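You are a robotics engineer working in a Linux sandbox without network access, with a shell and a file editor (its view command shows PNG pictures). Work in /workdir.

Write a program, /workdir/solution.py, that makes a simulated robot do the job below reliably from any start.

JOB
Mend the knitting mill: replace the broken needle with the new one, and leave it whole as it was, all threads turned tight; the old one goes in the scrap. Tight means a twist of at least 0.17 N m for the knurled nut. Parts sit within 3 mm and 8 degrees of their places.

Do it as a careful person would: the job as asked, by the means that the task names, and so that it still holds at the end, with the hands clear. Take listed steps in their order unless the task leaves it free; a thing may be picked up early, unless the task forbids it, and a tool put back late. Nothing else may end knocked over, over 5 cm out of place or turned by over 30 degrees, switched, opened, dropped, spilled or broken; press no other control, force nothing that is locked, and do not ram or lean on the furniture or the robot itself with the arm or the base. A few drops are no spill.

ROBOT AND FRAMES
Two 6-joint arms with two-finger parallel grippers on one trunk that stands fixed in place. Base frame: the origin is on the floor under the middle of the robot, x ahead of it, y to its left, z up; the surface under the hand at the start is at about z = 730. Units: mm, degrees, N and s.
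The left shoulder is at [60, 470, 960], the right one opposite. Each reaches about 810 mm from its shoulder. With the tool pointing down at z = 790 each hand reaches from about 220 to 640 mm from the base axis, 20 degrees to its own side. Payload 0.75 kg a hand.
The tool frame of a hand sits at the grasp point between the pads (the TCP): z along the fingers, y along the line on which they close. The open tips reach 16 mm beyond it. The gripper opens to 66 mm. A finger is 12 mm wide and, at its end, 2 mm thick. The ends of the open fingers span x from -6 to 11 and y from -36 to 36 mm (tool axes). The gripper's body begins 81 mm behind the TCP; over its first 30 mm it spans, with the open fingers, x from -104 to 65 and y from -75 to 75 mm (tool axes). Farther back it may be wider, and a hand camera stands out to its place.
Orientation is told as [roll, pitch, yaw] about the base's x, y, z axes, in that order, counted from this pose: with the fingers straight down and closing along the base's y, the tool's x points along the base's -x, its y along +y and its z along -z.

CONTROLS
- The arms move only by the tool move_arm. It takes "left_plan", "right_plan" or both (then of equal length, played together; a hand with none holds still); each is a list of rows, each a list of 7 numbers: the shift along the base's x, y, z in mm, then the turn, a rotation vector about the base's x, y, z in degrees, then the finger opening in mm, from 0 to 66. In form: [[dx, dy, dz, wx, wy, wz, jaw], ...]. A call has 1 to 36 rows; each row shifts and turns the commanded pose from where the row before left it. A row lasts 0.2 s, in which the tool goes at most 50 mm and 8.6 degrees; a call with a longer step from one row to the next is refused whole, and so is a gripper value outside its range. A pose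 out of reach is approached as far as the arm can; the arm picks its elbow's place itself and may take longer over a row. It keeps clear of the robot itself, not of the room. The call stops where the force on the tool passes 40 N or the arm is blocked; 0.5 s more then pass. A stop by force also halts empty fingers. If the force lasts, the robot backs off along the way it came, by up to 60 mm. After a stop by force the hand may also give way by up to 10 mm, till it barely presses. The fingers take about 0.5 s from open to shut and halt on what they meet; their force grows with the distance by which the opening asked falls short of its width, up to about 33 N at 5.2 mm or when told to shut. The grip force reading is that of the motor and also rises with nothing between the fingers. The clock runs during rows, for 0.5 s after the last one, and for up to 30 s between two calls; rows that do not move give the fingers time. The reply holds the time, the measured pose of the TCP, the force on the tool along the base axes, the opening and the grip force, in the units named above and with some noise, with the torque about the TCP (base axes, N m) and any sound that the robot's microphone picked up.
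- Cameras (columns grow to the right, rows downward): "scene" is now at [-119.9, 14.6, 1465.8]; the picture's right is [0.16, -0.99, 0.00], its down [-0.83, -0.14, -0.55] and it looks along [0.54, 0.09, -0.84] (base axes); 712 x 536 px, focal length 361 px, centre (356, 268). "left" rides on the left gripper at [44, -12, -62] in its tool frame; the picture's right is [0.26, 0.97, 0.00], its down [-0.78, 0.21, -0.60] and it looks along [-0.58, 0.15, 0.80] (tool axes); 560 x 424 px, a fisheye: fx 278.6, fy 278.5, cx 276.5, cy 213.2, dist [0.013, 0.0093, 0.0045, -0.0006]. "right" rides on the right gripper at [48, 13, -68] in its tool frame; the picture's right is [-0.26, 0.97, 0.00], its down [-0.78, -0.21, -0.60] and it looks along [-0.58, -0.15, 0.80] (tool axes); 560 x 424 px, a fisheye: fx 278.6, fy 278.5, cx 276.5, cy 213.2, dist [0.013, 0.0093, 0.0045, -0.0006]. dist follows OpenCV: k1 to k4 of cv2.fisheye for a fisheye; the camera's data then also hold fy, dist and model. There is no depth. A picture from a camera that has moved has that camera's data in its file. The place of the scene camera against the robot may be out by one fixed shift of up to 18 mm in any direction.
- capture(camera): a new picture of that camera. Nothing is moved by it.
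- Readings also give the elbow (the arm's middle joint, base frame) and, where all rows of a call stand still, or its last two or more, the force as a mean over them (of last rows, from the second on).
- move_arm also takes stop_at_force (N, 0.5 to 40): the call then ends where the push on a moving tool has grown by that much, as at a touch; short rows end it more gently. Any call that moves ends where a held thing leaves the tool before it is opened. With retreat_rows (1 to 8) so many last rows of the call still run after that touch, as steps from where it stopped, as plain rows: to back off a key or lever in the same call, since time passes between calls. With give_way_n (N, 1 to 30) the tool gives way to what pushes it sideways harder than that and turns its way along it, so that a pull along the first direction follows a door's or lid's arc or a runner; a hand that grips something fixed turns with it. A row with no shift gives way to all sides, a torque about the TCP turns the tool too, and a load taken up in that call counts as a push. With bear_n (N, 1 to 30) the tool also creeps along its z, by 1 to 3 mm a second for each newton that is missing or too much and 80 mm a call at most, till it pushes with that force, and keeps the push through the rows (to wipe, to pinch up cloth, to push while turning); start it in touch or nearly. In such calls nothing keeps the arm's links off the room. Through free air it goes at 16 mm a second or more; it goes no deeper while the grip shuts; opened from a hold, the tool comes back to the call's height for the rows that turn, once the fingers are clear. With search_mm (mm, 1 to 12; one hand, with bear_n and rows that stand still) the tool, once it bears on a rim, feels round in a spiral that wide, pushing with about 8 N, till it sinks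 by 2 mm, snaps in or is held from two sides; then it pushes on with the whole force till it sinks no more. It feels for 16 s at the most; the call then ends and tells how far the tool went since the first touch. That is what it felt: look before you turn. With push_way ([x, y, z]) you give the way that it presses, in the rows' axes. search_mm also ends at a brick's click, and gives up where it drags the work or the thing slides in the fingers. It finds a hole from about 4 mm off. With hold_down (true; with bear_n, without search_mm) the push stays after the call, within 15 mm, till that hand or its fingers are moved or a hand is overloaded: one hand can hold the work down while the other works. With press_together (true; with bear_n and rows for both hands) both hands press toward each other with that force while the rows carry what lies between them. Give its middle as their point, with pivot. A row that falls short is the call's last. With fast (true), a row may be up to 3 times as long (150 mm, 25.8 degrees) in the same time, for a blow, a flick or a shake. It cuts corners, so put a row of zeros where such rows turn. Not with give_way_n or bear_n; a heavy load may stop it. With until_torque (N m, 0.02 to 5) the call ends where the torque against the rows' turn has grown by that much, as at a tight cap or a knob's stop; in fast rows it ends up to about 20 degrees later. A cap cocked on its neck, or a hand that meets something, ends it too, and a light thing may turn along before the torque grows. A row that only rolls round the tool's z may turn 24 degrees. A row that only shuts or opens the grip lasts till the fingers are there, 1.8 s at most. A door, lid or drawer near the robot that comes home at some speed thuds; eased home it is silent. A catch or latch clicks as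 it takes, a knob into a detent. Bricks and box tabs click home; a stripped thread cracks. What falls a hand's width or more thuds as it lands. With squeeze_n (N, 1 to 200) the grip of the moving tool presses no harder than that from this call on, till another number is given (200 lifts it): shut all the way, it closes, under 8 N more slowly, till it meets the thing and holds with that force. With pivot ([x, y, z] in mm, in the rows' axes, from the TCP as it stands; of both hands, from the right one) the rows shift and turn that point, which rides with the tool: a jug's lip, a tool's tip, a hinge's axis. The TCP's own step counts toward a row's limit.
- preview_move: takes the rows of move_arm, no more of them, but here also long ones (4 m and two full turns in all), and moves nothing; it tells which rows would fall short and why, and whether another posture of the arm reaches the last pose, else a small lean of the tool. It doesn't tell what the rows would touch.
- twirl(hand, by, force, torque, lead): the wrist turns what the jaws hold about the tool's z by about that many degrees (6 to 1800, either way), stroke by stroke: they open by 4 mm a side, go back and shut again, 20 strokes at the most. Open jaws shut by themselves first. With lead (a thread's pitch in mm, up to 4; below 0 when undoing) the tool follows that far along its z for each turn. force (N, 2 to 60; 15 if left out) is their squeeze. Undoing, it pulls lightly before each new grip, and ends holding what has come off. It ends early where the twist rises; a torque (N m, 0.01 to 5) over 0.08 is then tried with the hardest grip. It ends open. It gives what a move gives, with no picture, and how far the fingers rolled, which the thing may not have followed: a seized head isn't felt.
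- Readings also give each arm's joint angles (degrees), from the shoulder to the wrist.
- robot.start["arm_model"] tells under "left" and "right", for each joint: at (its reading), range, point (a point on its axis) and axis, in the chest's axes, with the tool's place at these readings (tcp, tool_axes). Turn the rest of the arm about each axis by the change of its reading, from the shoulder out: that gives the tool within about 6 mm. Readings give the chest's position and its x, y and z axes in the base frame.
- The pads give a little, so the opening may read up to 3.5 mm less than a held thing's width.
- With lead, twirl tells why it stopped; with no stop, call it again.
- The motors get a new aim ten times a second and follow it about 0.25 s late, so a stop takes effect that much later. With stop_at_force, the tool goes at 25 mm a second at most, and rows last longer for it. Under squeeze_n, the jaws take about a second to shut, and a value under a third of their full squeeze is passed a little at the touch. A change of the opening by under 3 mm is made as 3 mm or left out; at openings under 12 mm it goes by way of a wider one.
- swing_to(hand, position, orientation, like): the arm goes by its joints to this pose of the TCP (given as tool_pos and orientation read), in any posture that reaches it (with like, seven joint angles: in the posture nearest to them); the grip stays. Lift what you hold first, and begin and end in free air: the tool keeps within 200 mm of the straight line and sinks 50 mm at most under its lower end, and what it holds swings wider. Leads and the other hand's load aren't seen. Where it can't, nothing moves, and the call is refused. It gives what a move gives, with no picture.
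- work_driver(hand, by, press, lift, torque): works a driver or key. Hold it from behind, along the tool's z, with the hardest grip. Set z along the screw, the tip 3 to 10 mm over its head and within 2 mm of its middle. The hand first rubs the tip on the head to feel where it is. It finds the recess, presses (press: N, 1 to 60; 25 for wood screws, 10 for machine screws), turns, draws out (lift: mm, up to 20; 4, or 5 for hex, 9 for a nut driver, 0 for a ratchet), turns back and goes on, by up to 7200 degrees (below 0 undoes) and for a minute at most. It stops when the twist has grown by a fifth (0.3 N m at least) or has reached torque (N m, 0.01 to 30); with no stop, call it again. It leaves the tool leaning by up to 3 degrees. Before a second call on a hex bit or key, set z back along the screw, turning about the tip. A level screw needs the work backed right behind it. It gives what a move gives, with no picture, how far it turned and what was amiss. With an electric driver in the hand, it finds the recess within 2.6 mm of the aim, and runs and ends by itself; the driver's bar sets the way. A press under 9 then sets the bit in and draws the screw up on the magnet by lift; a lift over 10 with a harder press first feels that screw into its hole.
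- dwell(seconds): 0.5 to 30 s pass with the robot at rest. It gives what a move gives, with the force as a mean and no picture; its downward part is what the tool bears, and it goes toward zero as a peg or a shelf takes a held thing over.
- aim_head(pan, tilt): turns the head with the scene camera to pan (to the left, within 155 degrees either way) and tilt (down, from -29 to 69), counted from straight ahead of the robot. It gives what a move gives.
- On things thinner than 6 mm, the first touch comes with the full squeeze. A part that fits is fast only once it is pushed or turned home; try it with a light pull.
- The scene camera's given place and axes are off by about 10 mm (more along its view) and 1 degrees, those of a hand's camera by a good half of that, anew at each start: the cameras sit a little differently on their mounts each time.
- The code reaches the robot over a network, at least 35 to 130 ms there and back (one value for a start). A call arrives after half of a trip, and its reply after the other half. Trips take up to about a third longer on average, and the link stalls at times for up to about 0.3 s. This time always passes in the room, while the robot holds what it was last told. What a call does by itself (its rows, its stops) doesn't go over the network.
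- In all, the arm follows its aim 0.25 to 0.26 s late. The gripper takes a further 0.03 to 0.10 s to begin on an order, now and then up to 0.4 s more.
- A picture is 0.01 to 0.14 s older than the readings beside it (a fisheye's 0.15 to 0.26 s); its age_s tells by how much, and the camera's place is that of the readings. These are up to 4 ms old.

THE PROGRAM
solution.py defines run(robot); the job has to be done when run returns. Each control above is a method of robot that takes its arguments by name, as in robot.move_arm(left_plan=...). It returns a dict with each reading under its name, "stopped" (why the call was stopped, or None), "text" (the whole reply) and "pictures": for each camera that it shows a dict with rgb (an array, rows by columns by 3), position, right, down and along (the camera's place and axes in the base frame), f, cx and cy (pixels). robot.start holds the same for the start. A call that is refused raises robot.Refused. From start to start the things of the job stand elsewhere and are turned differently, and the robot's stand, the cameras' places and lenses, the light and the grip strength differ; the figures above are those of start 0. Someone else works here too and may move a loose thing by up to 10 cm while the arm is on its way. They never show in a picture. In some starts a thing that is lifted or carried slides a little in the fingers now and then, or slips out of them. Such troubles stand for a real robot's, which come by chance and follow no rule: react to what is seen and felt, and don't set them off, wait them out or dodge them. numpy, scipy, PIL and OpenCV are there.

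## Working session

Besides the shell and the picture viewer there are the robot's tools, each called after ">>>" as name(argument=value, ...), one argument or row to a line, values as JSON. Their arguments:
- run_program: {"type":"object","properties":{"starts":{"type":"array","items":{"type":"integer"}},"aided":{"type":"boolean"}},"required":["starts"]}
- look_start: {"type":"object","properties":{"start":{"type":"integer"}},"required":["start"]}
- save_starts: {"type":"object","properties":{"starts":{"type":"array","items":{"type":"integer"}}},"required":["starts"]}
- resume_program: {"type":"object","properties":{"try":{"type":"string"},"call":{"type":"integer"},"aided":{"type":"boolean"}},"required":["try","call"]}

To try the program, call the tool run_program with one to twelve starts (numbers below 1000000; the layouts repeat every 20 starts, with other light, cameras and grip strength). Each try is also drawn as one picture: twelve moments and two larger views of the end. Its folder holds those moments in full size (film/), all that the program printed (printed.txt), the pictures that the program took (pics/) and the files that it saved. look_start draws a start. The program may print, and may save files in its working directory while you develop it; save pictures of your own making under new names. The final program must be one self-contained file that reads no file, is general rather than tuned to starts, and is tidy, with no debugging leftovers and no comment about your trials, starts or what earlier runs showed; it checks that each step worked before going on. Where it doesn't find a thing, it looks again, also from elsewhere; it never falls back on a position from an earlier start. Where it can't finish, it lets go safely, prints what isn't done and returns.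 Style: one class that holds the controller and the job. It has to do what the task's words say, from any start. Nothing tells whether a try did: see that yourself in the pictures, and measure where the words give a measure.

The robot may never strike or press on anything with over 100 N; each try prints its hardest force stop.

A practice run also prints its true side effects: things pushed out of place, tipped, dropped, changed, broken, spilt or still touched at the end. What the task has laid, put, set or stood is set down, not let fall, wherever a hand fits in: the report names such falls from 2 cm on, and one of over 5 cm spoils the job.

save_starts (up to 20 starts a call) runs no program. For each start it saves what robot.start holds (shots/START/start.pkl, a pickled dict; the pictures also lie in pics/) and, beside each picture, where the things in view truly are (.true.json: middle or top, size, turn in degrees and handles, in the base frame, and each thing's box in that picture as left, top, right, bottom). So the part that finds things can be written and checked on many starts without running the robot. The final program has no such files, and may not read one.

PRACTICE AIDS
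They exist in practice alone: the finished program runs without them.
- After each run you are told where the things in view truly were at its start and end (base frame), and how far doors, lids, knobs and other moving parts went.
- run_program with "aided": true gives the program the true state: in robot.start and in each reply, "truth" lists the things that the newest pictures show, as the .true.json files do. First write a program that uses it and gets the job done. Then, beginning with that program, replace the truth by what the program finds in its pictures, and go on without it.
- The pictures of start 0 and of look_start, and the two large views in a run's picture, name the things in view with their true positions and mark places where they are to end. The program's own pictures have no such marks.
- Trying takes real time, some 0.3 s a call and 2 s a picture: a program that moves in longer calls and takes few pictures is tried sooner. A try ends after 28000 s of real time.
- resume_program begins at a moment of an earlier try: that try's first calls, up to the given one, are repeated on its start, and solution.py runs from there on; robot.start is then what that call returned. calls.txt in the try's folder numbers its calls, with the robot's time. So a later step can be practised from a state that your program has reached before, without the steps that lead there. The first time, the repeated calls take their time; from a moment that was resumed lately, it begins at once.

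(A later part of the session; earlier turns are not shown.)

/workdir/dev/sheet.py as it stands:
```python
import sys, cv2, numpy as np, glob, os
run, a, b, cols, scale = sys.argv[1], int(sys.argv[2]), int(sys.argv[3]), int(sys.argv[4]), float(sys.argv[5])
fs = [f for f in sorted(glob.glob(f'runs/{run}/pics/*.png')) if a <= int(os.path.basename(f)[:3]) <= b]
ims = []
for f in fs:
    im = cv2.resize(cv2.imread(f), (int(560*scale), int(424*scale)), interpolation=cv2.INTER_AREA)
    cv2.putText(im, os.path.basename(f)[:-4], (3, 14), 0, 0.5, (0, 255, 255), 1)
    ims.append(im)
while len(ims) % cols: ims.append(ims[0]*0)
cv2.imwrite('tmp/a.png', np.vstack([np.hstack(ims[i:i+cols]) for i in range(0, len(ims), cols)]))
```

View /workdir/tmp/a.png

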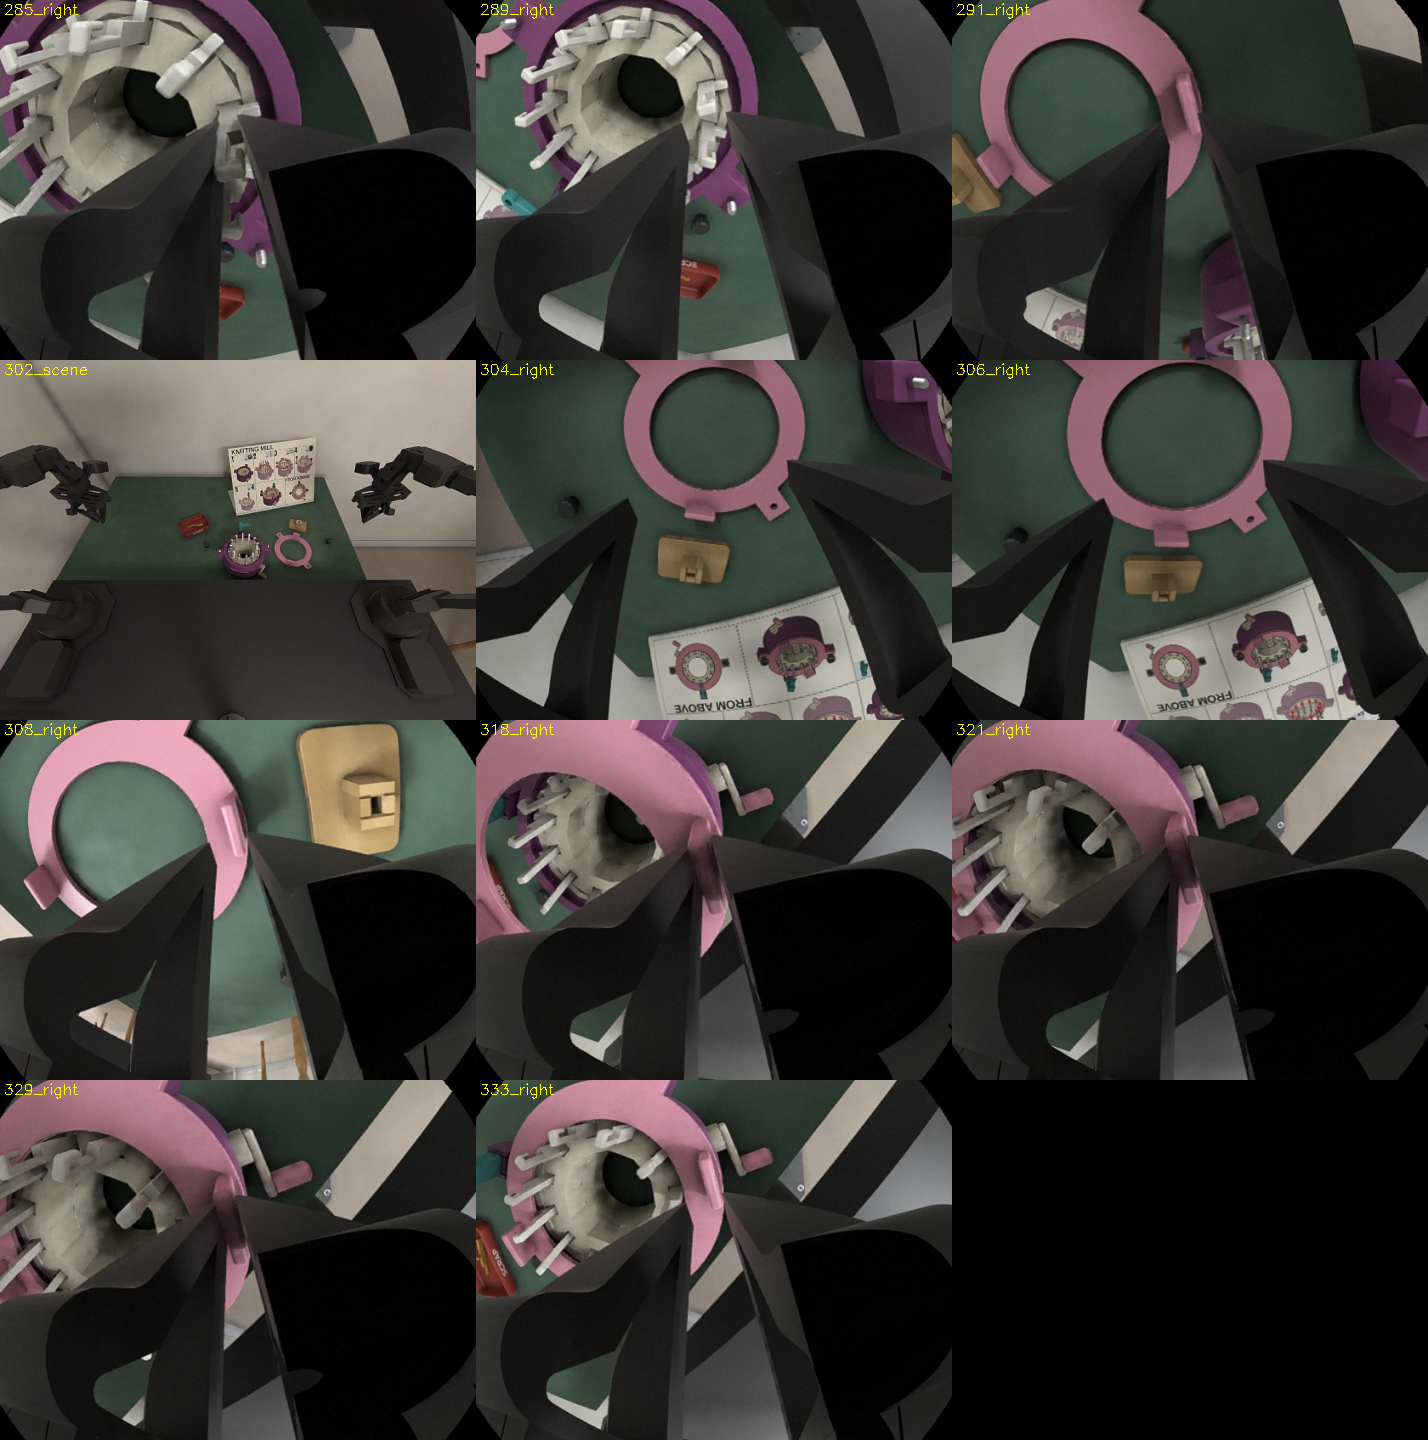

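```bash
cd /workdir && awk '$2>478 && $2<560' runs/055_start516/calls.txt | tr '\n' ';'; echo; grep -n "period" src/*.py; sed -n 1,128p src/g_job.py
```

```text
234 483.1 s move_arm;235 483.9 s move_arm;236 484.0 s capture;237 485.6 s move_arm;238 485.7 s capture;239 487.3 s move_arm;240 488.5 s move_arm;241 489.7 s move_arm;242 490.9 s move_arm;243 492.1 s move_arm;244 493.3 s move_arm;245 493.4 s capture;246 495.4 s move_arm;247 497.3 s move_arm;248 499.3 s move_arm;249 499.4 s capture;250 504.6 s move_arm;251 504.8 s capture;252 506.1 s move_arm;253 507.9 s move_arm;254 509.1 s move_arm;255 510.8 s move_arm;256 512.0 s move_arm;257 513.2 s move_arm;258 515.2 s move_arm;259 516.0 s swing_to;260 520.1 s move_arm;261 520.2 s capture;262 523.7 s move_arm;263 523.8 s capture;264 528.0 s move_arm;265 528.1 s capture;266 536.9 s move_arm;267 537.0 s capture;268 538.4 s move_arm;269 540.2 s move_arm;270 541.8 s move_arm;271 543.1 s move_arm;272 544.3 s move_arm;273 545.7 s move_arm;274 553.8 s move_arm;275 559.0 s move_arm;276 559.1 s capture;
src/b_parts.py:121:def describe(shape, rests=(np.eye(4),), period=360, tilts=(), spare=(), pinches=(), push=2, play=(1, 1, 4, 2, 2, 2),
src/b_parts.py:125:    rests: its ways to rest on the table; period: the turn after which it looks the same.
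src/b_parts.py:136:    return Record(shape=shape, rests=rests, period=period, lays=lays, spare=spare, pinches=pinches, push=push,
src/b_parts.py:150:    return describe(ring_shape(), period=180, grasps=grasps, widths=[5], opening=13, clear=38, mouth=15, inside=7,
src/b_parts.py:160:    return describe(nut_shape(), rests, period=30, grasps=grasps, spare=spare, pinches=pinches,
src/b_parts.py:174:    return {"mill": describe(mill_shape()), "stand": describe(stand_shape(), period=180),
src/b_parts.py:175:            "tray": describe(tray_shape(), period=180), "guide": make_guide(), "ring": make_ring(),
src/d_core.py:219:                for yaw in headings or range(0, thing.period if abs(rest[2, 2]) > 0.9 else 360, 30):
    # Finding

    def overview(self, pan):
        if abs(self.reply["head pan, tilt"][0] - pan) + abs(self.reply["head pan, tilt"][1] - 54) > 2:
            self.reply = self.robot.aim_head(pan=pan, tilt=54)
            self.reply = self.robot.dwell(seconds=0.5)
        if self.latest is None or self.latest[0] != self.reply["t"]:
            self.latest = self.reply["t"], self.capture("scene")
        return self.latest[1]

    def find(self, name):
        """Look for a large thing with the head, first where it was, then all over the table."""
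        headings = []
        if name == "mill" and self.known(name):
            headings = [heading(self.where(name)) + angle for angle in range(-60, 61, 30)]
        for shot in map(self.overview, (0, 20, -20)):
            if self.known(name) and self.sight(shot, name) or self.spot(shot, name, headings):
                return
        raise Trouble(f"the {name} isn't to be seen")

    def map_table(self):
        """Note where the head sees the bare table or things that it knows, and where the sheet stands behind them."""
        shot = self.overview(0)
        cells = np.stack(np.meshgrid(*[edges[1:] - CELL / 2 for edges in GRID], TABLE_Z, indexing="ij"), -1)[:, :, 0]
        C = put(inv(self.viewpoint(shot)), cells)
        colour = cast(self.split(shot, None)[1], unit(C.reshape(-1, 3)))[1].reshape(C.shape[:2])
        green = sample(colour_map(shot, GREEN, 1.5), project(shot.lens, C)) > 0.4
        self.table = ndimage.binary_closing(green | (colour != GREEN) & (colour != FINGER), iterations=3)
        ends = np.where(self.table, cells[..., 0], 0).max(0)
        self.sheet = np.where(ndimage.minimum_filter1d(ends, 21) > 450, ends, 800)

    def orange_slots(self, shot):
        stems = np.array([put(slot_pose(k), [(-2, 0, z) for z in range(48, 72, 3)]) for k in range(12)])
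        C = put(self.seen_from(shot, "mill"), stems)
        image = ndimage.maximum_filter(colour_map(shot, ORANGE, 0.5), 3)
        return (sample(image, project(shot.lens, C)) * in_view(shot, C)).mean(1)

    def middle(self, name):
        return put(self.where(name), corners_of(self.things[name].shape).mean(0))

    def inspect(self, point, away, slant=0):
        """Take a close picture of a place with the nearer hand, from another side after each mishap."""
        hand = min(HANDS, key=lambda h: norm(point - SHOULDER[h]) + 999 * len(self.parts_on(h)))
        self.withdraw(partner(hand))
        self.arms[hand].jaw = 60.0
        self.face(hand, point, away, (30, -30, 0)[self.mishaps % 3], slant)
        return self.capture(hand)

    def lose(self, name):
        if self.known(name):
            self.things[name].last = self.where(name)
        self.settle(name, None, None)

    def in_tray(self, shot):
        floor = put(self.seen_from(shot, "tray"), np.mgrid[-56:57, -37:38, 6:7].reshape(3, -1).T)
        orange = sample(colour_map(shot, ORANGE, 0.5), project(shot.lens, floor)[None])[0] * in_view(shot, floor)
        return (orange > 0.6).sum() > 60

    def locate(self, name):
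        """Look for a part with the hands: in its seats, round its last place, and then farther and farther off."""
        thing = self.things[name]
        seats = ([(thing.parent, thing.T)] if thing.parent and self.known(name) else []) + thing.seats[:-3:-1]
        self.lose(name)
        for parent, T in seats:
            self.settle(name, parent, T, thing.play)
            shot = self.inspect(self.middle(name), 70)
            self.sight(shot, parent)
            if self.sight(shot, name, SURE_FIT - 0.05) and self.sight(shot, parent):
                return
            self.settle(name, None, None)
        if name == "old needle" and self.in_tray(self.inspect(self.middle("tray"), 90)):
            thing.parent = "tray"
            return
        places = [(xy, GREEN) for xy in [thing.last[:2, 3], *product((240, 350, 460), range(-360, 361, 180))]]
        places += [(self.where("mill")[:2, 3], PINK)] * (name in NUTS and self.things["ring"].parent == "mill")
        for xy, ground in sorted(places, key=lambda place: norm(place[0] - thing.last[:2, 3])):
            with suppress(Trouble):
                if (self.spot(self.inspect(np.r_[xy, LEVELS[ground]], 150), name, ground=ground)
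                        and self.spot(self.inspect(self.middle(name), 100, 36), name, ground=ground)
                        and self.holds(name)):
                    return
            self.settle(name, None, None)
        raise Trouble(f"the {name} isn't to be found within reach")

    def recover(self, name, afresh):
        """Get the hands clear after a mishap, and find out how things stand now; afresh gives up a grasp."""
        self.mishaps += 1
        for hand in sorted(HANDS, key=lambda h: not self.parts_on(h)):
            self.get_clear(hand)
        if self.slot is None:
            return
        for large in ("mill", "tray", "stand"):
            self.find(large)
        if self.things[name].parent in HANDS:
            self.loosen(name, 8, 5)
            if not afresh:
                return
            self.park(name)
        self.locate(name)

    # The job

    def survey(self, name):
        """Find the things and the broken needle, and learn how the arms and their cameras truly stand."""
        for hand in HANDS:
            self.sight(self.capture(hand), hand)
        for hand in HANDS:
            self.withdraw(hand)
        for part, T in HOME.items():
            self.settle(part, "mill", T)
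        self.settle("new needle", "stand", IN_STAND[0])
        self.things["new needle"].seats = [("stand", T) for T in IN_STAND]
        for large in ("mill", "tray", "stand"):
            self.find(large)
        votes = np.zeros(12)
        for hand in HANDS:
            for swing, opening in ((-35, 24), (45, 50)):
                self.arms[hand].jaw = float(opening)
                self.face(hand, put(self.where("mill"), (0, 0, 100)), 140, swing)
                shot = self.capture(hand)
                self.sight(shot, hand)
                if self.sight(shot, "mill"):
                    votes += self.orange_slots(shot)
            self.withdraw(hand)
        if votes.max() < 0.5:
            raise Trouble(f"the {name} isn't to be seen")
        self.map_table()
        self.slot = slot_pose(votes.argmax())
```

```bash
cd /workdir && cat src/d_core.py
```

```text
class Trouble(Exception):
    """A step didn't work out."""


class Mender:
    """The controller and the job."""

    def __init__(self, robot):
        self.robot, self.reply = robot, robot.start
        self.rng = np.random.default_rng(0)
        self.arms = {hand: Record(command=self.read(hand), offset=np.zeros(6), way=np.zeros(6), jaw=66.0,
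                                  lags=np.zeros((2, 6)), adrift=True) for hand in HANDS}
        self.eyes = {hand: inv(self.read(hand)) @ self.given(robot.start["pictures"][hand]) for hand in HANDS}
        self.eyes["scene"] = np.eye(4)
        self.gains = {camera: np.ones(3) for camera in self.eyes}
        self.things = make_things()
        self.slot = self.latest = self.table = None
        self.sound, self.mishaps, self.missed = "", 0, []
        self.sheet = np.full(len(GRID[1]) - 1, 600.0)
        keys = [("arm", hand) for hand in HANDS] + [("eye", camera) for camera in self.eyes]
        keys += [("thing", name) for name in self.things]
        self.block = {key: slice(6 * i, 6 * i + 6) for i, key in enumerate(keys)}
        self.cov = np.zeros((6 * len(keys),) * 2)
        for hand in HANDS:
            self.doubt("arm", hand, [1.5, 1.5, 1.5, 2.5, 2, 2])
            self.doubt("eye", hand, [4, 4, 9, 0.5, 0.5, 0.5])
        self.doubt("eye", "scene", [12, 12, 20, 1, 1, 1])

    # What is known

    @staticmethod
    def given(picture):
        U, _, V = np.linalg.svd(np.c_[picture["right"], picture["down"], picture["along"]])
        return pose(picture["position"], U @ V)

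    def read(self, hand):
        turned = Rotation.from_euler("xyz", self.reply[hand + "_orientation"], degrees=True).as_matrix()
        return pose(self.reply[hand + "_tool_pos"], turned) @ DOWN

    def joints(self, hand):
        return inverse(hand, self.read(hand))

    def opening(self, hand):
        return self.reply[hand + "_opening"]

    def where(self, name):
        """True pose of a hand's tool or of a thing."""
        if name in HANDS:
            return forward(name, self.joints(name) + self.arms[name].offset)
        thing = self.things[name]
        return self.where(thing.parent) @ thing.T if thing.parent else thing.T

    def known(self, name):
        return name in (None, *HANDS) or self.things[name].T is not None and self.known(self.things[name].parent)

    def parts_on(self, parent):
        return [name for name, thing in self.things.items() if thing.parent == parent and thing.T is not None]

    def doubt(self, kind, name, sigma, frame=np.eye(4)):
        """Allow for unknown shifts and turns of this size, along and about the axes of a frame."""
        J = np.array([untwist(frame @ D @ inv(frame)) for D in twist(0.01 * np.diag(sigma))]).T / 0.01
        self.cov[self.block[kind, name], self.block[kind, name]] += J @ J.T

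    def settle(self, name, parent, T, sigma=np.zeros(6)):
        """Note where a thing is now: on the table (no parent), in a hand or on another thing."""
        thing, block = self.things[name], self.block["thing", name]
        thing.parent, thing.T = parent, T
        self.cov[block], self.cov[:, block] = 0, 0
        self.doubt("thing", name, sigma)

    def loosen(self, name, shift, angle):
        """Allow for a thing having slid on the table, between the pads or in its seat."""
        thing = self.things[name]
        if thing.parent is None:
            self.doubt("thing", name, [shift, shift, 0, 0, 0, angle], pose((0, 0, 0), thing.T[:3, :3].T))
        elif thing.parent in HANDS:
            self.doubt("thing", name, np.repeat([shift, angle], 3) * [0.2, 0.07, 0.2, 0.2, 0.5, 0.2], inv(thing.T))
            self.doubt("thing", name, [0, 0, thing.slide * shift, 0, 0, 0], inv(self.where(name)))
        else:
            self.doubt("thing", name, np.repeat([shift / 4, angle / 2], 3))

    def nudge(self, key, d):
        kind, name = key
        if kind == "arm":
            self.arms[name].offset = self.arms[name].offset + d
        elif kind == "eye":
            self.eyes[name] = self.eyes[name] @ twist(d)
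        else:
            self.things[name].T = self.things[name].T @ twist(d)

    def viewpoint(self, shot):
        return (self.where(shot.camera) if shot.camera in HANDS else shot.given) @ self.eyes[shot.camera]

    def seen_from(self, shot, name):
        return inv(self.viewpoint(shot)) @ self.where(name)

    def sensitivity(self, shot, name):
        """Change of a thing's pose in a picture with each of the unknowns."""
        keys, link = {("eye", shot.camera), ("arm", shot.camera)}, name
        while link:
            keys.add(("arm" if link in HANDS else "thing", link))
            link = None if link in HANDS else self.things[link].parent
        back, J = inv(self.seen_from(shot, name)), np.zeros((6, len(self.cov)))
        for key in sorted(keys & set(self.block)):
            for k, d in enumerate(0.01 * np.eye(6)):
                self.nudge(key, d)
                J[:, self.block[key].start + k] = untwist(back @ self.seen_from(shot, name)) / 0.01
                self.nudge(key, -d)
        return J

    def expected(self, shot, name):
        J = self.sensitivity(shot, name)
        return self.seen_from(shot, name), J @ self.cov @ J.T + np.diag(FIT_NOISE ** 2)

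    def fuse(self, shot, name, fit):
        """Iterated Kalman update with a fitted pose."""
        soften = np.linalg.inv(np.eye(6) + fit.info * FIT_NOISE ** 2)
        info, pull, done = soften @ fit.info, soften @ fit.pull, np.zeros(len(self.cov))
        for _ in range(3):
            J = self.sensitivity(shot, name)
            gain = self.cov @ J.T @ np.linalg.inv(np.eye(6) + info @ J @ self.cov @ J.T)
            total = gain @ (pull - info @ (untwist(inv(fit.T) @ self.seen_from(shot, name)) - J @ done))
            for key, block in self.block.items():
                if total[block].any():
                    self.nudge(key, total[block] - done[block])
            done = total
        self.cov -= gain @ info @ J @ self.cov
        self.cov = (self.cov + self.cov.T) / 2

    # Seeing

    def capture(self, camera):
        return self.develop(camera, self.robot.capture(camera=camera)["pictures"][camera])

    def develop(self, camera, picture):
        """Balance a picture's colours on the green table."""
        shot = Record(camera=camera, lens=picture, given=self.given(picture), rgb=np.float32(picture["rgb"]),
                      likeness=None, maps={})
        C = put(inv(self.viewpoint(shot)), np.mgrid[280:600:8, -300:400:8, TABLE_Z:TABLE_Z + 1].reshape(3, -1).T)
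        C = C[in_view(shot, C)]
        C = C[cast(self.split(shot, None)[1], unit(C))[1] == GREEN]
        if len(C) > 150:
            rgb = sample(cv2.blur(shot.rgb, (5, 5)), project(picture, C)[None])[0]
            green = -tones(rgb)[:, 1:].sum(1)
            self.gains[camera] = TABLE_RGB / np.median(rgb[green >= np.percentile(green, 80) - 0.15], 0).clip(5)
        shot.rgb = shot.rgb * np.float32(self.gains[camera])
        return shot

    def split(self, shot, name):
        """The shapes that move with a thing, in its frame, and all other shapes, in the camera's frame."""
        back = inv(self.viewpoint(shot))
        shapes = {hand: finger_shape(self.opening(hand)) + palm_shape() * (hand != shot.camera) for hand in HANDS}
        shapes.update({n: thing.shape for n, thing in self.things.items()})
        own = [(shapes.pop(name), np.eye(4))] if name else []
        if name in self.things:
            own += [(shapes.pop(part), self.things[part].T) for part in self.parts_on(name)]
        return own, [(shape, back @ self.where(n)) for n, shape in shapes.items() if self.known(n)]

    def measure(self, shot, name, T, cov):
        """Best fit of a thing near the pose T in the camera's frame."""
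        own, others = self.split(shot, name)
        fit = refine(shot, own, T, others, T, cov)
        corners = corners_of(own[0][0])[::3]
        jitter = T @ twist(self.rng.multivariate_normal(np.zeros(6), cov, 12))
        pixels = project(shot.lens, put(T, corners))
        spread = np.mean([norm(project(shot.lens, put(D, corners)) - pixels) for D in jitter])
        if spread > 3 and (fit.share < 0.8 or name in HANDS):
            other = refine(shot, own, search(shot, own, T, others, cov, self.rng), others, T, cov)
            fit = max(fit, other, key=lambda f: f.score)
        return fit

    def sight(self, shot, name, least=FAIR_FIT):
        """Find a thing near where it is thought to be, and learn from that; gives the fit or None."""
        T, cov = self.expected(shot, name)
        fit = self.measure(shot, name, T, cov)
        jump = untwist(inv(T) @ fit.T)
        far = jump @ np.linalg.solve(cov, jump) > 30
        if name in self.things and (fit.share < SURE_FIT or far):
            before = self.cov.copy()
            self.loosen(name, 12, 7)
            wider = self.measure(shot, name, *self.expected(shot, name))
            if wider.share > GOOD_FIT and (wider.share > fit.share + 0.1 and wider.count > fit.count or far):
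                fit = wider
            else:
                self.cov = before
        if fit.share < least:
            return None
        self.fuse(shot, name, fit)
        return fit

    def spot(self, shot, name, headings=(), ground=GREEN):
        """Find a thing anywhere on the table, or on the ring, in any way that it can rest."""
        thing, eye, level = self.things[name], self.viewpoint(shot), LEVELS[ground]
        own, others = self.split(shot, name)
        colour = PINK if name == "mill" and "ring" in self.parts_on(name) else thing.shape[0].colour
        marks = np.concatenate([put(T, s.corners) for shape, T in own for s in shape if s.colour == colour])
        middle, size = (marks.min(0) + marks.max(0)) / 2, np.ptp(marks, axis=0)
        rests = [pose(-put(rest, middle) * [1, 1, 0]) @ rest for rest in thing.rests]
        plane = np.moveaxis(np.mgrid[170:680:3.0, -520:560:3.0, 0:1], 0, -1)[:, :, 0]
        C = put(inv(eye), plane + UP * (level + put(rests[-1], middle)[2]))
        hidden = cast(others + [(PLATFORM, inv(eye))], unit(C.reshape(-1, 3)))[1].reshape(C.shape[:2]) != ground
        if shot.camera in HANDS:
            bare = sample(colour_map(shot, ground, 0.5), project(shot.lens, C)) > 0.4
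            hidden |= ~ndimage.binary_dilation(bare, iterations=6) | (norm(C) > 450)
            hidden |= ~ndimage.binary_erosion(self.table, iterations=3)[cells_of(plane.clip([320, -999, 0]))]
        hidden |= plane[..., 0] > np.interp(plane[..., 1], GRID[1][1:], self.sheet)
        image = sample(colour_map(shot, colour, 0.5), project(shot.lens, C))
        image *= in_view(shot, C) & ~ndimage.binary_dilation(hidden)
        width = np.median(size) / 9 + 1
        blob = np.subtract(*[ndimage.gaussian_filter(image, k * width, mode="constant") for k in (1, 2.5)])
        peaks = np.argwhere((blob == ndimage.maximum_filter(blob, int(3 * width))) & (blob > 0.03))

        def sweep(point, span, keep):
            """Fits for the best few of all rests and headings round a point of the table."""
            place = inv(eye) @ pose(point)
            shifts = twist(np.mgrid[-span:span:11j, -span:span:11j, 0:1, 0:1, 0:1, -12:12:5j].reshape(6, -1).T)
            guesses = []
            for rest in rests:
                for yaw in headings or range(0, thing.period if abs(rest[2, 2]) > 0.9 else 360, 30):
                    edge = outline(shot, own, place @ turn("z", yaw) @ rest, others)
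                    if (edge.a != edge.b).sum() >= 8:
                        cloud = place @ turn("z", yaw) @ shifts @ rest
                        score = rate(shot, edge, cloud, 2)
                        guesses.append((score.max(), cloud[score.argmax()], rest))
            for _, T, rest in sorted(guesses, key=lambda g: -g[0])[:keep]:
                self.settle(name, None, eye @ T)
                self.loosen(name, 4, 5)
                yield self.measure(shot, name, *self.expected(shot, name)), rest

        fits = [f for i, j in sorted(peaks, key=lambda p: -blob[tuple(p)])[:3]
                for f in sweep(plane[i, j] + UP * level, 8 + size.max() / 6, 1)]
        if fits:
            fit, rest = max(fits, key=lambda f: f[0].score)
            fits += sweep(np.r_[(eye @ fit.T @ inv(rest))[:2, 3], level], 8, 4)
            fit, rest = max(fits, key=lambda f: f[0].score)
        if not fits or fit.share < GOOD_FIT:
            self.settle(name, None, None)
            return False
        place = eye @ fit.T @ inv(rest)
        yaw = heading(place)
        if name == "ring":
            yaw += 180 * round((heading(thing.last) - yaw) / 180)
        self.settle(name, None, flat(*place[:2, 3], level, yaw) @ rest)
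        self.loosen(name, 30, 20)
        self.fuse(shot, name, fit)
        return True
```

```bash
cd /workdir && sed -n 1,100p src/f_skill.py; sed -n 260,480p src/f_skill.py
```

```text
    # Planning

    @staticmethod
    def ease(hand, T, lift):
        """How comfortably a hand takes a pose, backs away and rises from it, or minus infinity if it can't."""
        if put(T, FINGERS)[:, 2].min() < TABLE_Z:
            return -np.inf
        q, above, behind = (inverse(hand, P) for P in (T, raised(T, lift), T @ pose((0, 0, -50))))
        least = min(leeway(q), leeway(above), leeway(behind) + 3, 24)
        return least - 25 * T[2, 2] - abs(q[5]) / 30 if least > 3 else -np.inf

    def holds(self, name, parent=None, goals=(), count=4, taker=None):
        """Some ways to take a part and bring it to one of these poses on a parent, the best first.

        A taker is a hand that gets the part from the other one.
        """
        thing, ways, found = self.things[name], [], []
        start, base = self.where(name), self.where(parent) if parent else np.eye(4)
        others = [*thing.spare, *thing.pinches * (thing.parent is None and not taker)] * (parent != "mill")
        grasps = [(G, 0) for G in thing.grasps] + [(G, 50) for G in others]
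        for hand in [taker] if taker else [thing.parent] if thing.parent in HANDS else HANDS:
            clearance = self.room(hand, thing.opening, (name, partner(hand)), {})
            held = thing.parent == hand and not taker
            for G, flaw in [(inv(thing.T), 0)] if held else grasps:
                first = [] if held or taker else [start @ G]
                merit = min((self.ease(hand, T, thing.clear + 25) for T in first), default=99)
                flaw += sum(60 * np.exp(-norm(gap(T, missed) / np.repeat([40, 200], 3)))
                            for T, missed in product(first, self.missed))
                for goal in (goals or [None]) if merit > -np.inf else ():
                    last = [] if goal is None else [base @ goal @ G]
                    flatness = 0 if goal is None else 40 * (1 - abs(goal[2, 2]))
                    least = min([merit] + [self.ease(hand, T, thing.clear + 25) for T in last])
                    ways.append((least + flatness - flaw, hand, G, goal, first + last, clearance))
        for merit, hand, G, goal, tools, clearance in sorted(ways, key=lambda way: -way[0]):
            if merit == -np.inf or sum(way.merit >= merit + 20 for way in found) >= count:
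                break
            if any(way.hand == hand and way.G is G for way in found):
                continue
            space = min((clearance(T @ pose((0, 0, -back))) for T in tools for back in (0, 15)), default=5)
            if space > 0.5:
                found.append(Record(merit=merit + 4 * min(space, 5), hand=hand, G=G, goal=goal))
        return sorted(found, key=lambda way: -way.merit)

    def meeting(self, name, giver, taker):
        """A pose of a part in the air at which it can pass from one grasp to another, or None."""
        body = hand_shape(self.things[name].opening)
        between, points = inv(giver.G) @ taker.G, skin(body)
        for T in (between, between @ pose((0, 0, -25)), pose((0, 0, 25)) @ between):
            if any(distance(body, put(D, points), 4) < 3.5 for D in (T, inv(T))):
                return None
        turns = Rotation.random(20000, self.rng).as_matrix()
        inward = [(turns @ way.G[:3, 2]) @ [1, -2 * np.sign(SHOULDER[way.hand][1]), -2] for way in (giver, taker)]
        places = [pose((self.rng.uniform(340, 440), self.rng.uniform(-80, 80), 1000), R)
                  for R in turns[np.argsort(-np.minimum(*inward))[:200]]]
        merits = [min(self.ease(way.hand, P @ way.G, 0) for way in (giver, taker)) for P in places]
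        return places[np.argmax(merits)] if max(merits) > 0 else None

    def relay(self, name, parent, goals):
        """Ways in which the hands hold a part in turn, till one of them can bring it to its goal."""
        def extended(way, chains):
            for taker, *later in chains:
                meeting = self.meeting(name, way, taker) if taker.hand != way.hand else None
                if meeting is not None:
                    return [way, Record(**vars(taker), meeting=meeting), *later]

        ends = [way for hand in HANDS for way in self.holds(name, parent, goals, 99, hand)]
        starts, chains = self.holds(name, count=99), [[way] for way in sorted(ends, key=lambda way: -way.merit)]
        for _ in range(3):
            for chain in filter(None, (extended(way, chains) for way in starts)):
                return chain
            ways = [Record(hand=hand, G=G) for hand in HANDS for G in self.things[name].spare]
            chains = list(filter(None, (extended(way, chains) for way in ways)))
        return []

    def presses(self, hand, point):
        """Poses in which a hand's shut fingers bear on a point of the mill, the best first."""
        clearance, point, found = self.room(hand, 0, [partner(hand)]), put(self.where("mill"), point), []
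        for swing, lean, roll in product((-60, -30, 0, 30), (5, 20, 35, 50, 65), (-40, 0, 20, 40)):
            T = grasp(point, bearing(hand, point) + swing, lean) @ turn("z", roll)
            tips = put(T, FINGERS)
            T = pose(point - tips[tips[:, 2] < tips[:, 2].min() + 1].mean(0)) @ T
            if self.ease(hand, T, 40) > -np.inf and clearance(raised(T, 8)) > 5.5:
                found.append((self.ease(hand, T, 40), T))
        return [T for _, T in sorted(found, key=lambda way: -way[0])]

    def with_helper(self, name, ways):
        """The way to take a part that leaves the other hand the best place to hold the mill down, and that place."""
        body, found = hand_shape(self.things[name].opening), []
        points = {hand: [(abs(angle), T) for angle in (-30, -45, -60, 65, -75, 78, -105, 105, -118, 120)
                         for T in self.presses(partner(hand), put(turn("z", angle), (69, 0, 90)))]
                  for hand in {way.hand for way in ways}}
        for way in ways:
            tool = self.where(name) @ way.G
            swept = [(body, T) for T in (tool, raised(tool, 40), tool @ pose((0, 0, -45)))]
            clearance = self.room(partner(way.hand), 0, [*self.things, way.hand], other=swept)
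            angle, T = next(((angle, T) for angle, T in points[way.hand] if clearance(T) > 16), (None, None))
            if angle:
                found.append((way.merit - angle / 3, way, inv(self.where("mill")) @ T))
        if not found:
            raise Trouble(f"the hands can't hold the mill and the {name}")

    def hand_over(self, name, way):
        giver, thing = partner(way.hand), self.things[name]
        self.withdraw(way.hand)
        self.travel(giver, way.meeting @ inv(thing.T))
        self.check_grip(giver, name)
        self.grip(way.hand, name, way.G)
        self.take_over(way.hand, name, way.G)
        self.jaws(giver, thing.opening)
        self.line(giver, self.where(giver) @ pose((0, 0, -50)), step=10)
        self.withdraw(giver)
        self.check_grip(way.hand, name)

    def fetch(self, name, parent=None, goals=()):
        """Get a part into a hand that can bring it to one of these poses on a parent."""
        stands = self.things[name].parent is None and self.where(name)[2, 2] > 0.9
        ways = self.holds(name, parent, goals)[:1] or not stands and self.relay(name, parent, goals)
        if not ways:
            self.park(name)
            ways = self.holds(name, parent, goals)[:1] or self.relay(name, parent, goals)
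        if not ways:
            raise Trouble(f"no hand can carry the {name}")
        self.pick_up(name, ways[0])
        for way in ways[1:]:
            self.hand_over(name, way)
        return ways[-1]

    def sink(self, hand, name, P, height, most, mouth=-99):
        """Lower a part to a height over the pose P, pushing harder only while it stays put.

        Below the mouth of a seat, the part is left to find its own way.
        """
        push, now = 0.0, gap(P, self.where(name))[:3]
        while now[2] > height + 1:
            aim = pose((*(0.7 * now[:2] * (now[2] < mouth - 3)), now[2] - np.clip(now[2] - height, 4, 7)))
            self.line(hand, aim @ P @ inv(self.things[name].T), push=push)
            self.check_grip(hand, name)
            before, now = now, gap(P, self.where(name))[:3]
            push += 2.0 * (before[2] - now[2] < 1.5)
            if push > most:
                return False
        return True

    def enter(self, hand, name, seat):
        """Lead a part into the mouth of its seat on the mill, feeling round it if need be."""
        thing = self.things[name]
        thing.seats.append(("mill", seat))

        def tool(T, height):
            return self.where("mill") @ raised(T, height) @ inv(thing.T)

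        self.travel(hand, tool(seat, thing.clear + 16))
        self.look(hand, "mill", name)
        if thing.clear > thing.mouth:
            self.reach(hand, tool(seat, thing.clear + 5), 1.2, thing.T)
        for attempt in range(10):
            shifted = pose(0.8 * np.sqrt(max(attempt - 1, 0)) * turn("z", 137 * attempt)[:3, 0]) @ seat
            self.line(hand, tool(shifted, thing.mouth + 5))
            self.look(hand, "mill", name)
            self.reach(hand, tool(shifted, thing.mouth + 4), 0.9, thing.T)
            if self.sink(hand, name, self.where("mill") @ shifted, thing.inside, thing.push, thing.mouth):
                return
            self.loosen(name, 3, 3)
        raise Trouble(f"the {name} won't go into its seat")

    def check_entry(self, hand, name, seat):
        """See that the part in the hand is in its seat, since an arm that presses reads deeper than it truly is."""
        shot = self.capture(hand)
        self.loosen(name, 3, 3)
        self.sight(shot, name)
        T, cov = self.expected(shot, "mill")
        mill = self.measure(shot, "mill", T, cov + np.diag(np.repeat([5, 2], 3) ** 2))
        off = gap(seat, inv(mill.T) @ self.seen_from(shot, name))
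        if mill.share < FAIR_FIT or norm(off[:2]) > 6 or off[2] > self.things[name].inside + 2:
            raise Trouble(f"the {name} has missed its seat")

    def let_go(self, hand, name, parent, T, sigma=np.zeros(6)):
        self.line(hand, self.where(hand), push=0)
        self.jaws(hand, self.things[name].opening)
        self.settle(name, parent, T, sigma)
        self.line(hand, self.where(hand) @ pose((0, 0, -45)), step=10)

    def seat(self, hand, name, seat, most=4, tolerance=3):
        """Put the part in the hand into its seat, let go, and see that it sits there."""
        self.enter(hand, name, seat)
        self.sink(hand, name, self.where("mill") @ seat, 1, most, self.things[name].mouth)
        self.check_entry(hand, name, seat)
        self.let_go(hand, name, "mill", seat, [1, 1, 2, 1, 1, 1])
        self.look(hand, "mill", name)
        off = untwist(inv(seat) @ self.things[name].T)
        if norm(off[:3]) > tolerance or norm(off[3:]) > 5:
            raise Trouble(f"the {name} doesn't sit in its place")
        self.settle(name, "mill", seat)

    def park(self, name):
        """Stand a part on a free place of the table."""
        thing, way = self.things[name], self.parking(name)
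        hand, P = way.hand, way.goal
        self.pick_up(name, way)
        self.travel(hand, raised(P @ inv(thing.T), 25))
        self.check_grip(hand, name)
        self.sight(self.capture(hand), name)
        self.line(hand, raised(P @ inv(thing.T), 7))
        self.sink(hand, name, P, -2, 0)
        off = gap(P, self.where(name))
        self.let_go(hand, name, None, moved(way.rest, off * [1, 1, 0, 0, 0, 1]))
        self.loosen(name, 1.5, 2)
        thing.seats = []
        self.look(hand, name)

    def nut_grasp(self, hand, name):
        """The grasp of a nut from above, with the wrist turned as it is."""
        return turn("z", heading(inv(self.where(name)) @ self.where(hand) @ DOWN)) @ self.things[name].grasps[0]

    def slide_out(self, name):
        """Slide the mill a little away from the robot's platform by a nut, so that the fingers can turn round that."""
        ways = [way for way in self.holds(name, count=12) if abs((self.where(name) @ way.G)[1, 1]) > 0.85]
        for way in ways[:1]:
            self.grip(way.hand, name, way.G)
            shift = pose((NEAREST_NUT + 10 - self.where(name)[0, 3], 0, 0))
            self.line(way.hand, shift @ self.where(way.hand), step=3)
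            self.things["mill"].T = shift @ self.where("mill")
            self.loosen("mill", 6, 5)
            self.let_go(way.hand, name, "mill", self.things[name].T)
            self.look(way.hand, "mill")

    def over_nut(self, name):
        """Bring a hand's open fingers round a nut on its stud; tell which hand that is."""
        if self.where(name)[0, 3] < NEAREST_NUT:
            self.slide_out(name)
        for way in self.holds(name, count=1):
            self.close_in(way.hand, name, way.G, self.things[name].opening)
            self.line(way.hand, self.where(name) @ way.G, step=8)
            return way.hand
        raise Trouble(f"no hand can turn the {name}")

    def regrip(self, hand, name, wrist):
        """Open the fingers round a nut, wind the wrist to an angle, centre them on the nut and shut them again."""
        self.slacken(hand, self.things[name].opening)
        sunk = gap(self.where(hand), self.where(name) @ self.nut_grasp(hand, name))[2]
        if sunk > 2:
            self.line(hand, raised(self.where(hand), sunk + 1))
        self.roll(hand, wrist)
        self.look(hand, "mill")
        T = self.where(name) @ self.nut_grasp(hand, name)
        if norm(gap(self.where(hand), T)[:2]) > 7:
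            raise Trouble("the mill has moved")
        self.reach(hand, T, 1.2, tries=3)
        self.jaws(hand, 0)
        self.check_grip(hand, name)

    def turn_nut(self, hand, name, wrist):
        """Turn the gripped nut till the wrist is at an angle, and note how high that leaves it on its thread."""
        before = self.joints(hand)[5]
        self.roll(hand, wrist)
        height = self.height(name) - PITCH * (self.joints(hand)[5] - before) / 360
        self.things[name].T = raised(HOME[name], np.clip(height, 0, THREAD))
        self.loosen("mill", 1, 0.5)

    def tighten(self, hand, name):
        """Turn the gripped nut on for a stroke, in ever smaller steps as it comes home; True once it is tight.

        A twist that stays firm without rising counts too: it is as much as the fingers and the mill's feet can bear.
        """
        twists = [0.0] * max(TIGHT)
        while self.joints(hand)[5] < STROKE - 5 and len(twists) < 90:
            step = 2 if twists[-1] > SNUG else max(12, 360 * (self.height(name) - 1) / PITCH)
            self.turn_nut(hand, name, min(inverse(hand, self.arms[hand].command)[5] + step, STROKE))
            twists.append(self.reply[hand + "_moment"][2])
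            if any(np.mean(twists[-steps:]) > least for steps, least in TIGHT.items()):
                return True
        return False

    def get_clear(self, hand):
        """Back a hand away from the work, with the part that it still holds."""
        for name in self.parts_on(hand):
            if not self.holding(hand, name):
                self.lose(name)
        if self.room(hand, self.opening(hand))(self.where(hand)) < 25:
            if not self.parts_on(hand):
                self.jaws(hand, min(self.opening(hand) + 10, 66))
                ways = [raised(self.where(hand), up) @ pose((0, 0, -back)) for up, back in ((5, 45), (40, 0), (0, 0))]
                self.line(hand, max(ways, key=lambda T: min(leeway(inverse(hand, T)), 0)), step=10, push=0)
            for name in self.parts_on(hand):
                seats = [self.where(parent) @ T for parent, T in self.things[name].seats[-1:] if self.known(parent)]
                P = next((P for P in seats if norm(gap(P, self.where(name))[:2]) < 6), self.where(name))
                if not self.draw(hand, name, P, gap(P, self.where(name))[2] + 35, 6):
                    self.let_go(hand, name, "mill", inv(self.where("mill")) @ self.where(name), [2, 2, 2, 2, 2, 2])
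        self.withdraw(hand)
```

```bash
cd /workdir && grep -n -E "^(TIGHT|SNUG|STROKE|MOST_STROKES|[A-Z_, ]*TIGHT[A-Z_, ]*|[A-Z_, ]*SNUG[A-Z_, ]*) *=" src/*.py; grep -h -i -E "twist|tight" runs/054_start46*/printed.txt | cut -c1-260 | head -40; ls runs/056_start521/pics/*.png | sed 's/.*\///; s/.png//' | tr '\n' ' '
cp solution.py tmp/final_solution.py
cat > solution.py <<'EOF'
def run(robot):
    s = robot.start
    print(s["t"], s["right_tool_pos"], s["right_opening"], s["right_finger_force"], s["stopped"])
    print(s["text"][:400])
EOF
```

```text
src/b_parts.py:190:SNUG = 0.17  # N m as read, which with the wrist's friction is up to 0.1 more than a nut gets
src/b_parts.py:191:TIGHT = {3: 0.35, 8: 0.29, 12: 0.25}  # N m as read, on average over so many steps
000_left 000_right 000_scene 001_left 002_right 011_scene 014_left 017_left 021_right 024_right 027_scene 030_right 038_left 056_left 058_left 067_left 072_left 075_left 080_left 089_left 096_left 102_left 108_left 116_left 123_left 132_left 140_left 144_right 148_right 155_right 161_right 167_right 172_right 178_right 184_right 191_right 199_right 203_left 210_left 211_left 217_left 224_left 226_left 236_left 244_left 247_right 249_scene 251_right 253_right 256_right 269_right 271_right 282_right 286_right 289_left 298_left 303_left 307_left 311_left 314_left 322_left 324_left 331_left 337_left 343_left 350_left 355_left 361_left 395_left 409_left 412_right 423_right 425_right 431_right 436_right 442_right 449_right 454_right 463_right 496_right 507_right 510_left 520_left 522_left 531_left 535_left 537_left 546_left 548_left 
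```

>>> resume_program(
  try="055_start516",
  call=255,
)

```text
start 516: the program ran to its end; ended at 511 s after 0 calls; force stops 0; side effects: mill ring is still touched; picture: runs/057_start516/film.png
truly, at the start (base frame, mm): knitting mill middle [315.0, -37.0, 779.0], turned -83.0 degrees; needle middle [318.0, -91.0, 816.0], turned -83.0 degrees; needle middle [344.0, -80.0, 816.0], turned -53.0 degrees; needle middle [361.0, -58.0, 816.0], turned -23.0 degrees; needle middle [365.0, -31.0, 816.0], turned 7.0 degrees; needle middle [355.0, -5.0, 816.0], turned 37.0 degrees; needle middle [333.0, 12.0, 816.0], turned 67.0 degrees; needle middle [305.0, 16.0, 816.0], turned 97.0 degrees; needle middle [279.0, 6.0, 816.0], turned 127.0 degrees; needle middle [505.0, -306.0, 774.0], turned -108.0 degrees; needle middle [258.0, -44.0, 816.0], turned -173.0 degrees; needle middle [269.0, -70.0, 816.0], turned -143.0 degrees; needle middle [290.0, -87.0, 816.0], turned -113.0 degrees; needle ring middle [312.0, -37.0, 828.0], turned -83.0 degrees; yarn guide middle [393.0, -27.0, 825.0], turned -83.0 degrees; knurled nut middle [300.0, 56.0, 830.0], turned -83.0 degrees
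truly, at the end (base frame, mm): knitting mill middle [316.0, -39.0, 779.0], turned -83.0 degrees; needle middle [318.0, -93.0, 816.0], turned -83.0 degrees; needle middle [344.0, -83.0, 816.0], turned -53.0 degrees; needle middle [362.0, -61.0, 816.0], turned -23.0 degrees; needle middle [366.0, -33.0, 816.0], turned 7.0 degrees; needle middle [356.0, -7.0, 816.0], turned 37.0 degrees; needle middle [334.0, 10.0, 816.0], turned 67.0 degrees; needle middle [306.0, 14.0, 816.0], turned 97.0 degrees; needle middle [280.0, 4.0, 816.0], turned 127.0 degrees; needle middle [263.0, -19.0, 816.0], turned 157.0 degrees; needle middle [259.0, -46.0, 816.0], turned -173.0 degrees; needle middle [269.0, -72.0, 816.0], turned -143.0 degrees; needle middle [291.0, -89.0, 816.0], turned -113.0 degrees; needle ring middle [366.0, -258.0, 744.0], turned -149.0 degrees; yarn guide middle [412.0, -45.0, 826.0], turned 7.0 degrees; knurled nut middle [385.0, 119.0, 741.0], turned 31.0 degrees
510.8 [295.0, -229.3, 758.5] 4.9 33.0 None
t: 510.8
left_tool_pos: [294.6, 403.2, 1012.3]
left_orientation: [1.6, -1.4, -12.4]
left_contact_force: [10.7, -3.6, 2.8]
left_mean force: [10.73, -4.05, 2.92]
left_moment: [-0.13, -0.2, 0.02]
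left_opening: 16.2
left_finger_force: 0.1
left_joint angles: [17.3, -21.9, 0.0, 121.2, -1.7, 79.4, 5.2]
left_elbow: [6.0, 486.9, 1261.1]
right_tool_pos: [295.0, -229.3, 758.5]
right_orientation: [-1.1, -1.1,
```

>>> resume_program(
  try="055_start516",
  call=258,
)

```text
start 516: the program ran to its end; ended at 515 s after 0 calls; force stops 0; side effects: mill ring is still touched; picture: runs/058_start516/film.png
truly, at the start (base frame, mm): knitting mill middle [315.0, -37.0, 779.0], turned -83.0 degrees; needle middle [318.0, -91.0, 816.0], turned -83.0 degrees; needle middle [344.0, -80.0, 816.0], turned -53.0 degrees; needle middle [361.0, -58.0, 816.0], turned -23.0 degrees; needle middle [365.0, -31.0, 816.0], turned 7.0 degrees; needle middle [355.0, -5.0, 816.0], turned 37.0 degrees; needle middle [333.0, 12.0, 816.0], turned 67.0 degrees; needle middle [305.0, 16.0, 816.0], turned 97.0 degrees; needle middle [279.0, 6.0, 816.0], turned 127.0 degrees; needle middle [505.0, -306.0, 774.0], turned -108.0 degrees; needle middle [258.0, -44.0, 816.0], turned -173.0 degrees; needle middle [269.0, -70.0, 816.0], turned -143.0 degrees; needle middle [290.0, -87.0, 816.0], turned -113.0 degrees; needle ring middle [312.0, -37.0, 828.0], turned -83.0 degrees; yarn guide middle [393.0, -27.0, 825.0], turned -83.0 degrees; knurled nut middle [300.0, 56.0, 830.0], turned -83.0 degrees
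truly, at the end (base frame, mm): knitting mill middle [316.0, -39.0, 779.0], turned -83.0 degrees; needle middle [318.0, -93.0, 816.0], turned -83.0 degrees; needle middle [344.0, -83.0, 816.0], turned -53.0 degrees; needle middle [362.0, -61.0, 816.0], turned -23.0 degrees; needle middle [366.0, -33.0, 816.0], turned 7.0 degrees; needle middle [356.0, -7.0, 816.0], turned 37.0 degrees; needle middle [334.0, 10.0, 816.0], turned 67.0 degrees; needle middle [306.0, 14.0, 816.0], turned 97.0 degrees; needle middle [280.0, 4.0, 816.0], turned 127.0 degrees; needle middle [263.0, -19.0, 816.0], turned 157.0 degrees; needle middle [259.0, -46.0, 816.0], turned -173.0 degrees; needle middle [269.0, -72.0, 816.0], turned -143.0 degrees; needle middle [291.0, -89.0, 816.0], turned -113.0 degrees; needle ring middle [368.0, -257.0, 772.0], turned -149.0 degrees; yarn guide middle [412.0, -45.0, 826.0], turned 7.0 degrees; knurled nut middle [385.0, 119.0, 741.0], turned 31.0 degrees
514.6 [296.4, -228.7, 786.4] 4.9 33.0 None
t: 514.6
left_tool_pos: [294.6, 403.2, 1012.3]
left_orientation: [1.6, -1.4, -12.4]
left_contact_force: [10.7, -3.5, 2.7]
left_mean force: [10.67, -4.04, 2.87]
left_moment: [-0.13, -0.19, 0.02]
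left_opening: 16.2
left_finger_force: 0.1
left_joint angles: [17.3, -21.9, 0.0, 121.2, -1.7, 79.4, 5.2]
left_elbow: [6.0, 486.9, 1261.1]
right_tool_pos: [296.4, -228.7, 786.4]
right_orientation: [-1.4, -1.6
```

```bash
cd /workdir && cp tmp/final_solution.py solution.py && md5sum solution.py runs/056_start529/solution.py runs/055_start510/solution.py && python dev/sheet.py 056_start521 247 256 3 0.85
```

```text
f47fc36c4bc292221aca611c363bf6c8  solution.py
f47fc36c4bc292221aca611c363bf6c8  runs/056_start529/solution.py
f47fc36c4bc292221aca611c363bf6c8  runs/055_start510/solution.py
```

View /workdir/tmp/a.png

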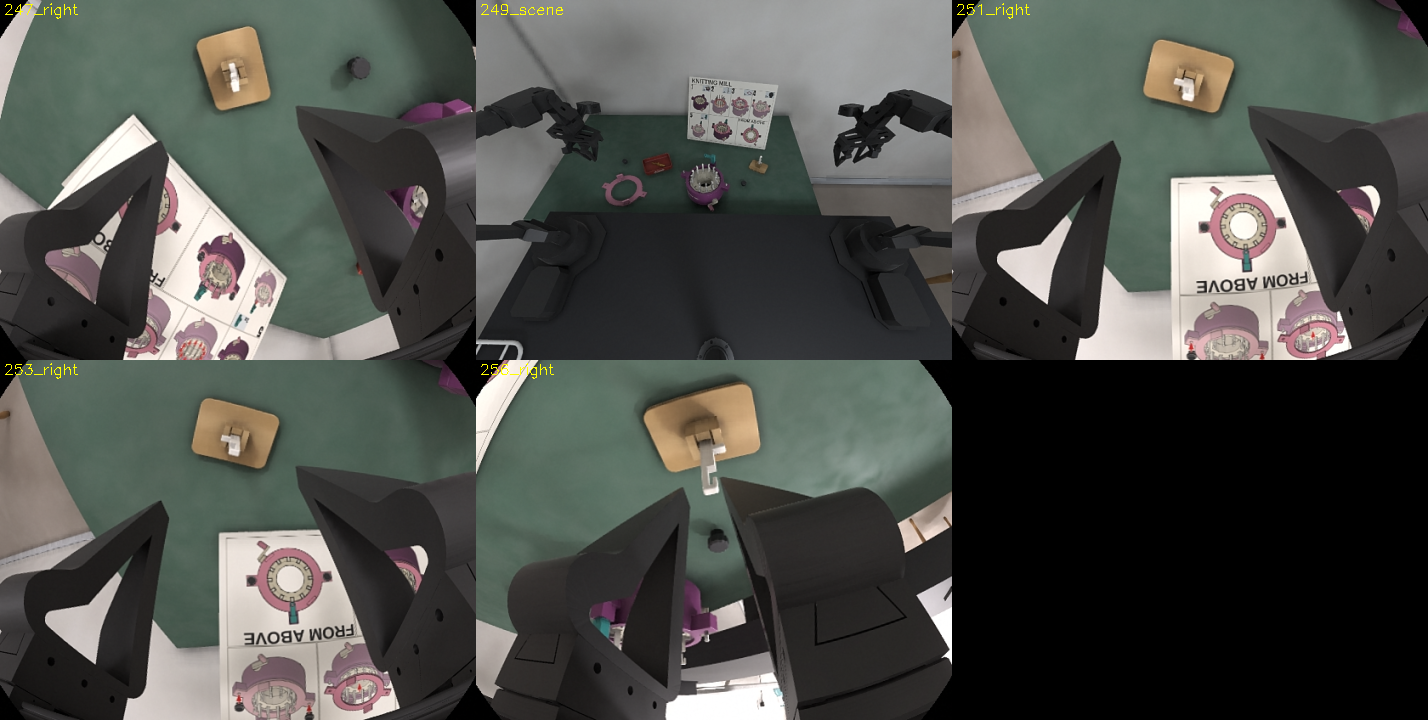

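```bash
cd /workdir && python - <<'EOF'
import cv2, glob, numpy as np, os
for tag, runs in (("b", sorted(glob.glob('runs/056_start*'))), ("c", sorted(glob.glob('runs/055_start*')))):
    ims=[]
    for r in runs:
        f=sorted(glob.glob(r+'/pics/*.png'))[-1]
        im=cv2.resize(cv2.imread(f),(476,360),interpolation=cv2.INTER_AREA)
        cv2.putText(im,r[-3:],(3,18),0,0.7,(0,255,255),2)
        ims.append(im)
    while len(ims)%4: ims.append(ims[0]*0)
    cv2.imwrite(f'tmp/{tag}.png',np.vstack([np.hstack(ims[i:i+4]) for i in range(0,len(ims),4)]))
EOF
```

```text
(no output)
```

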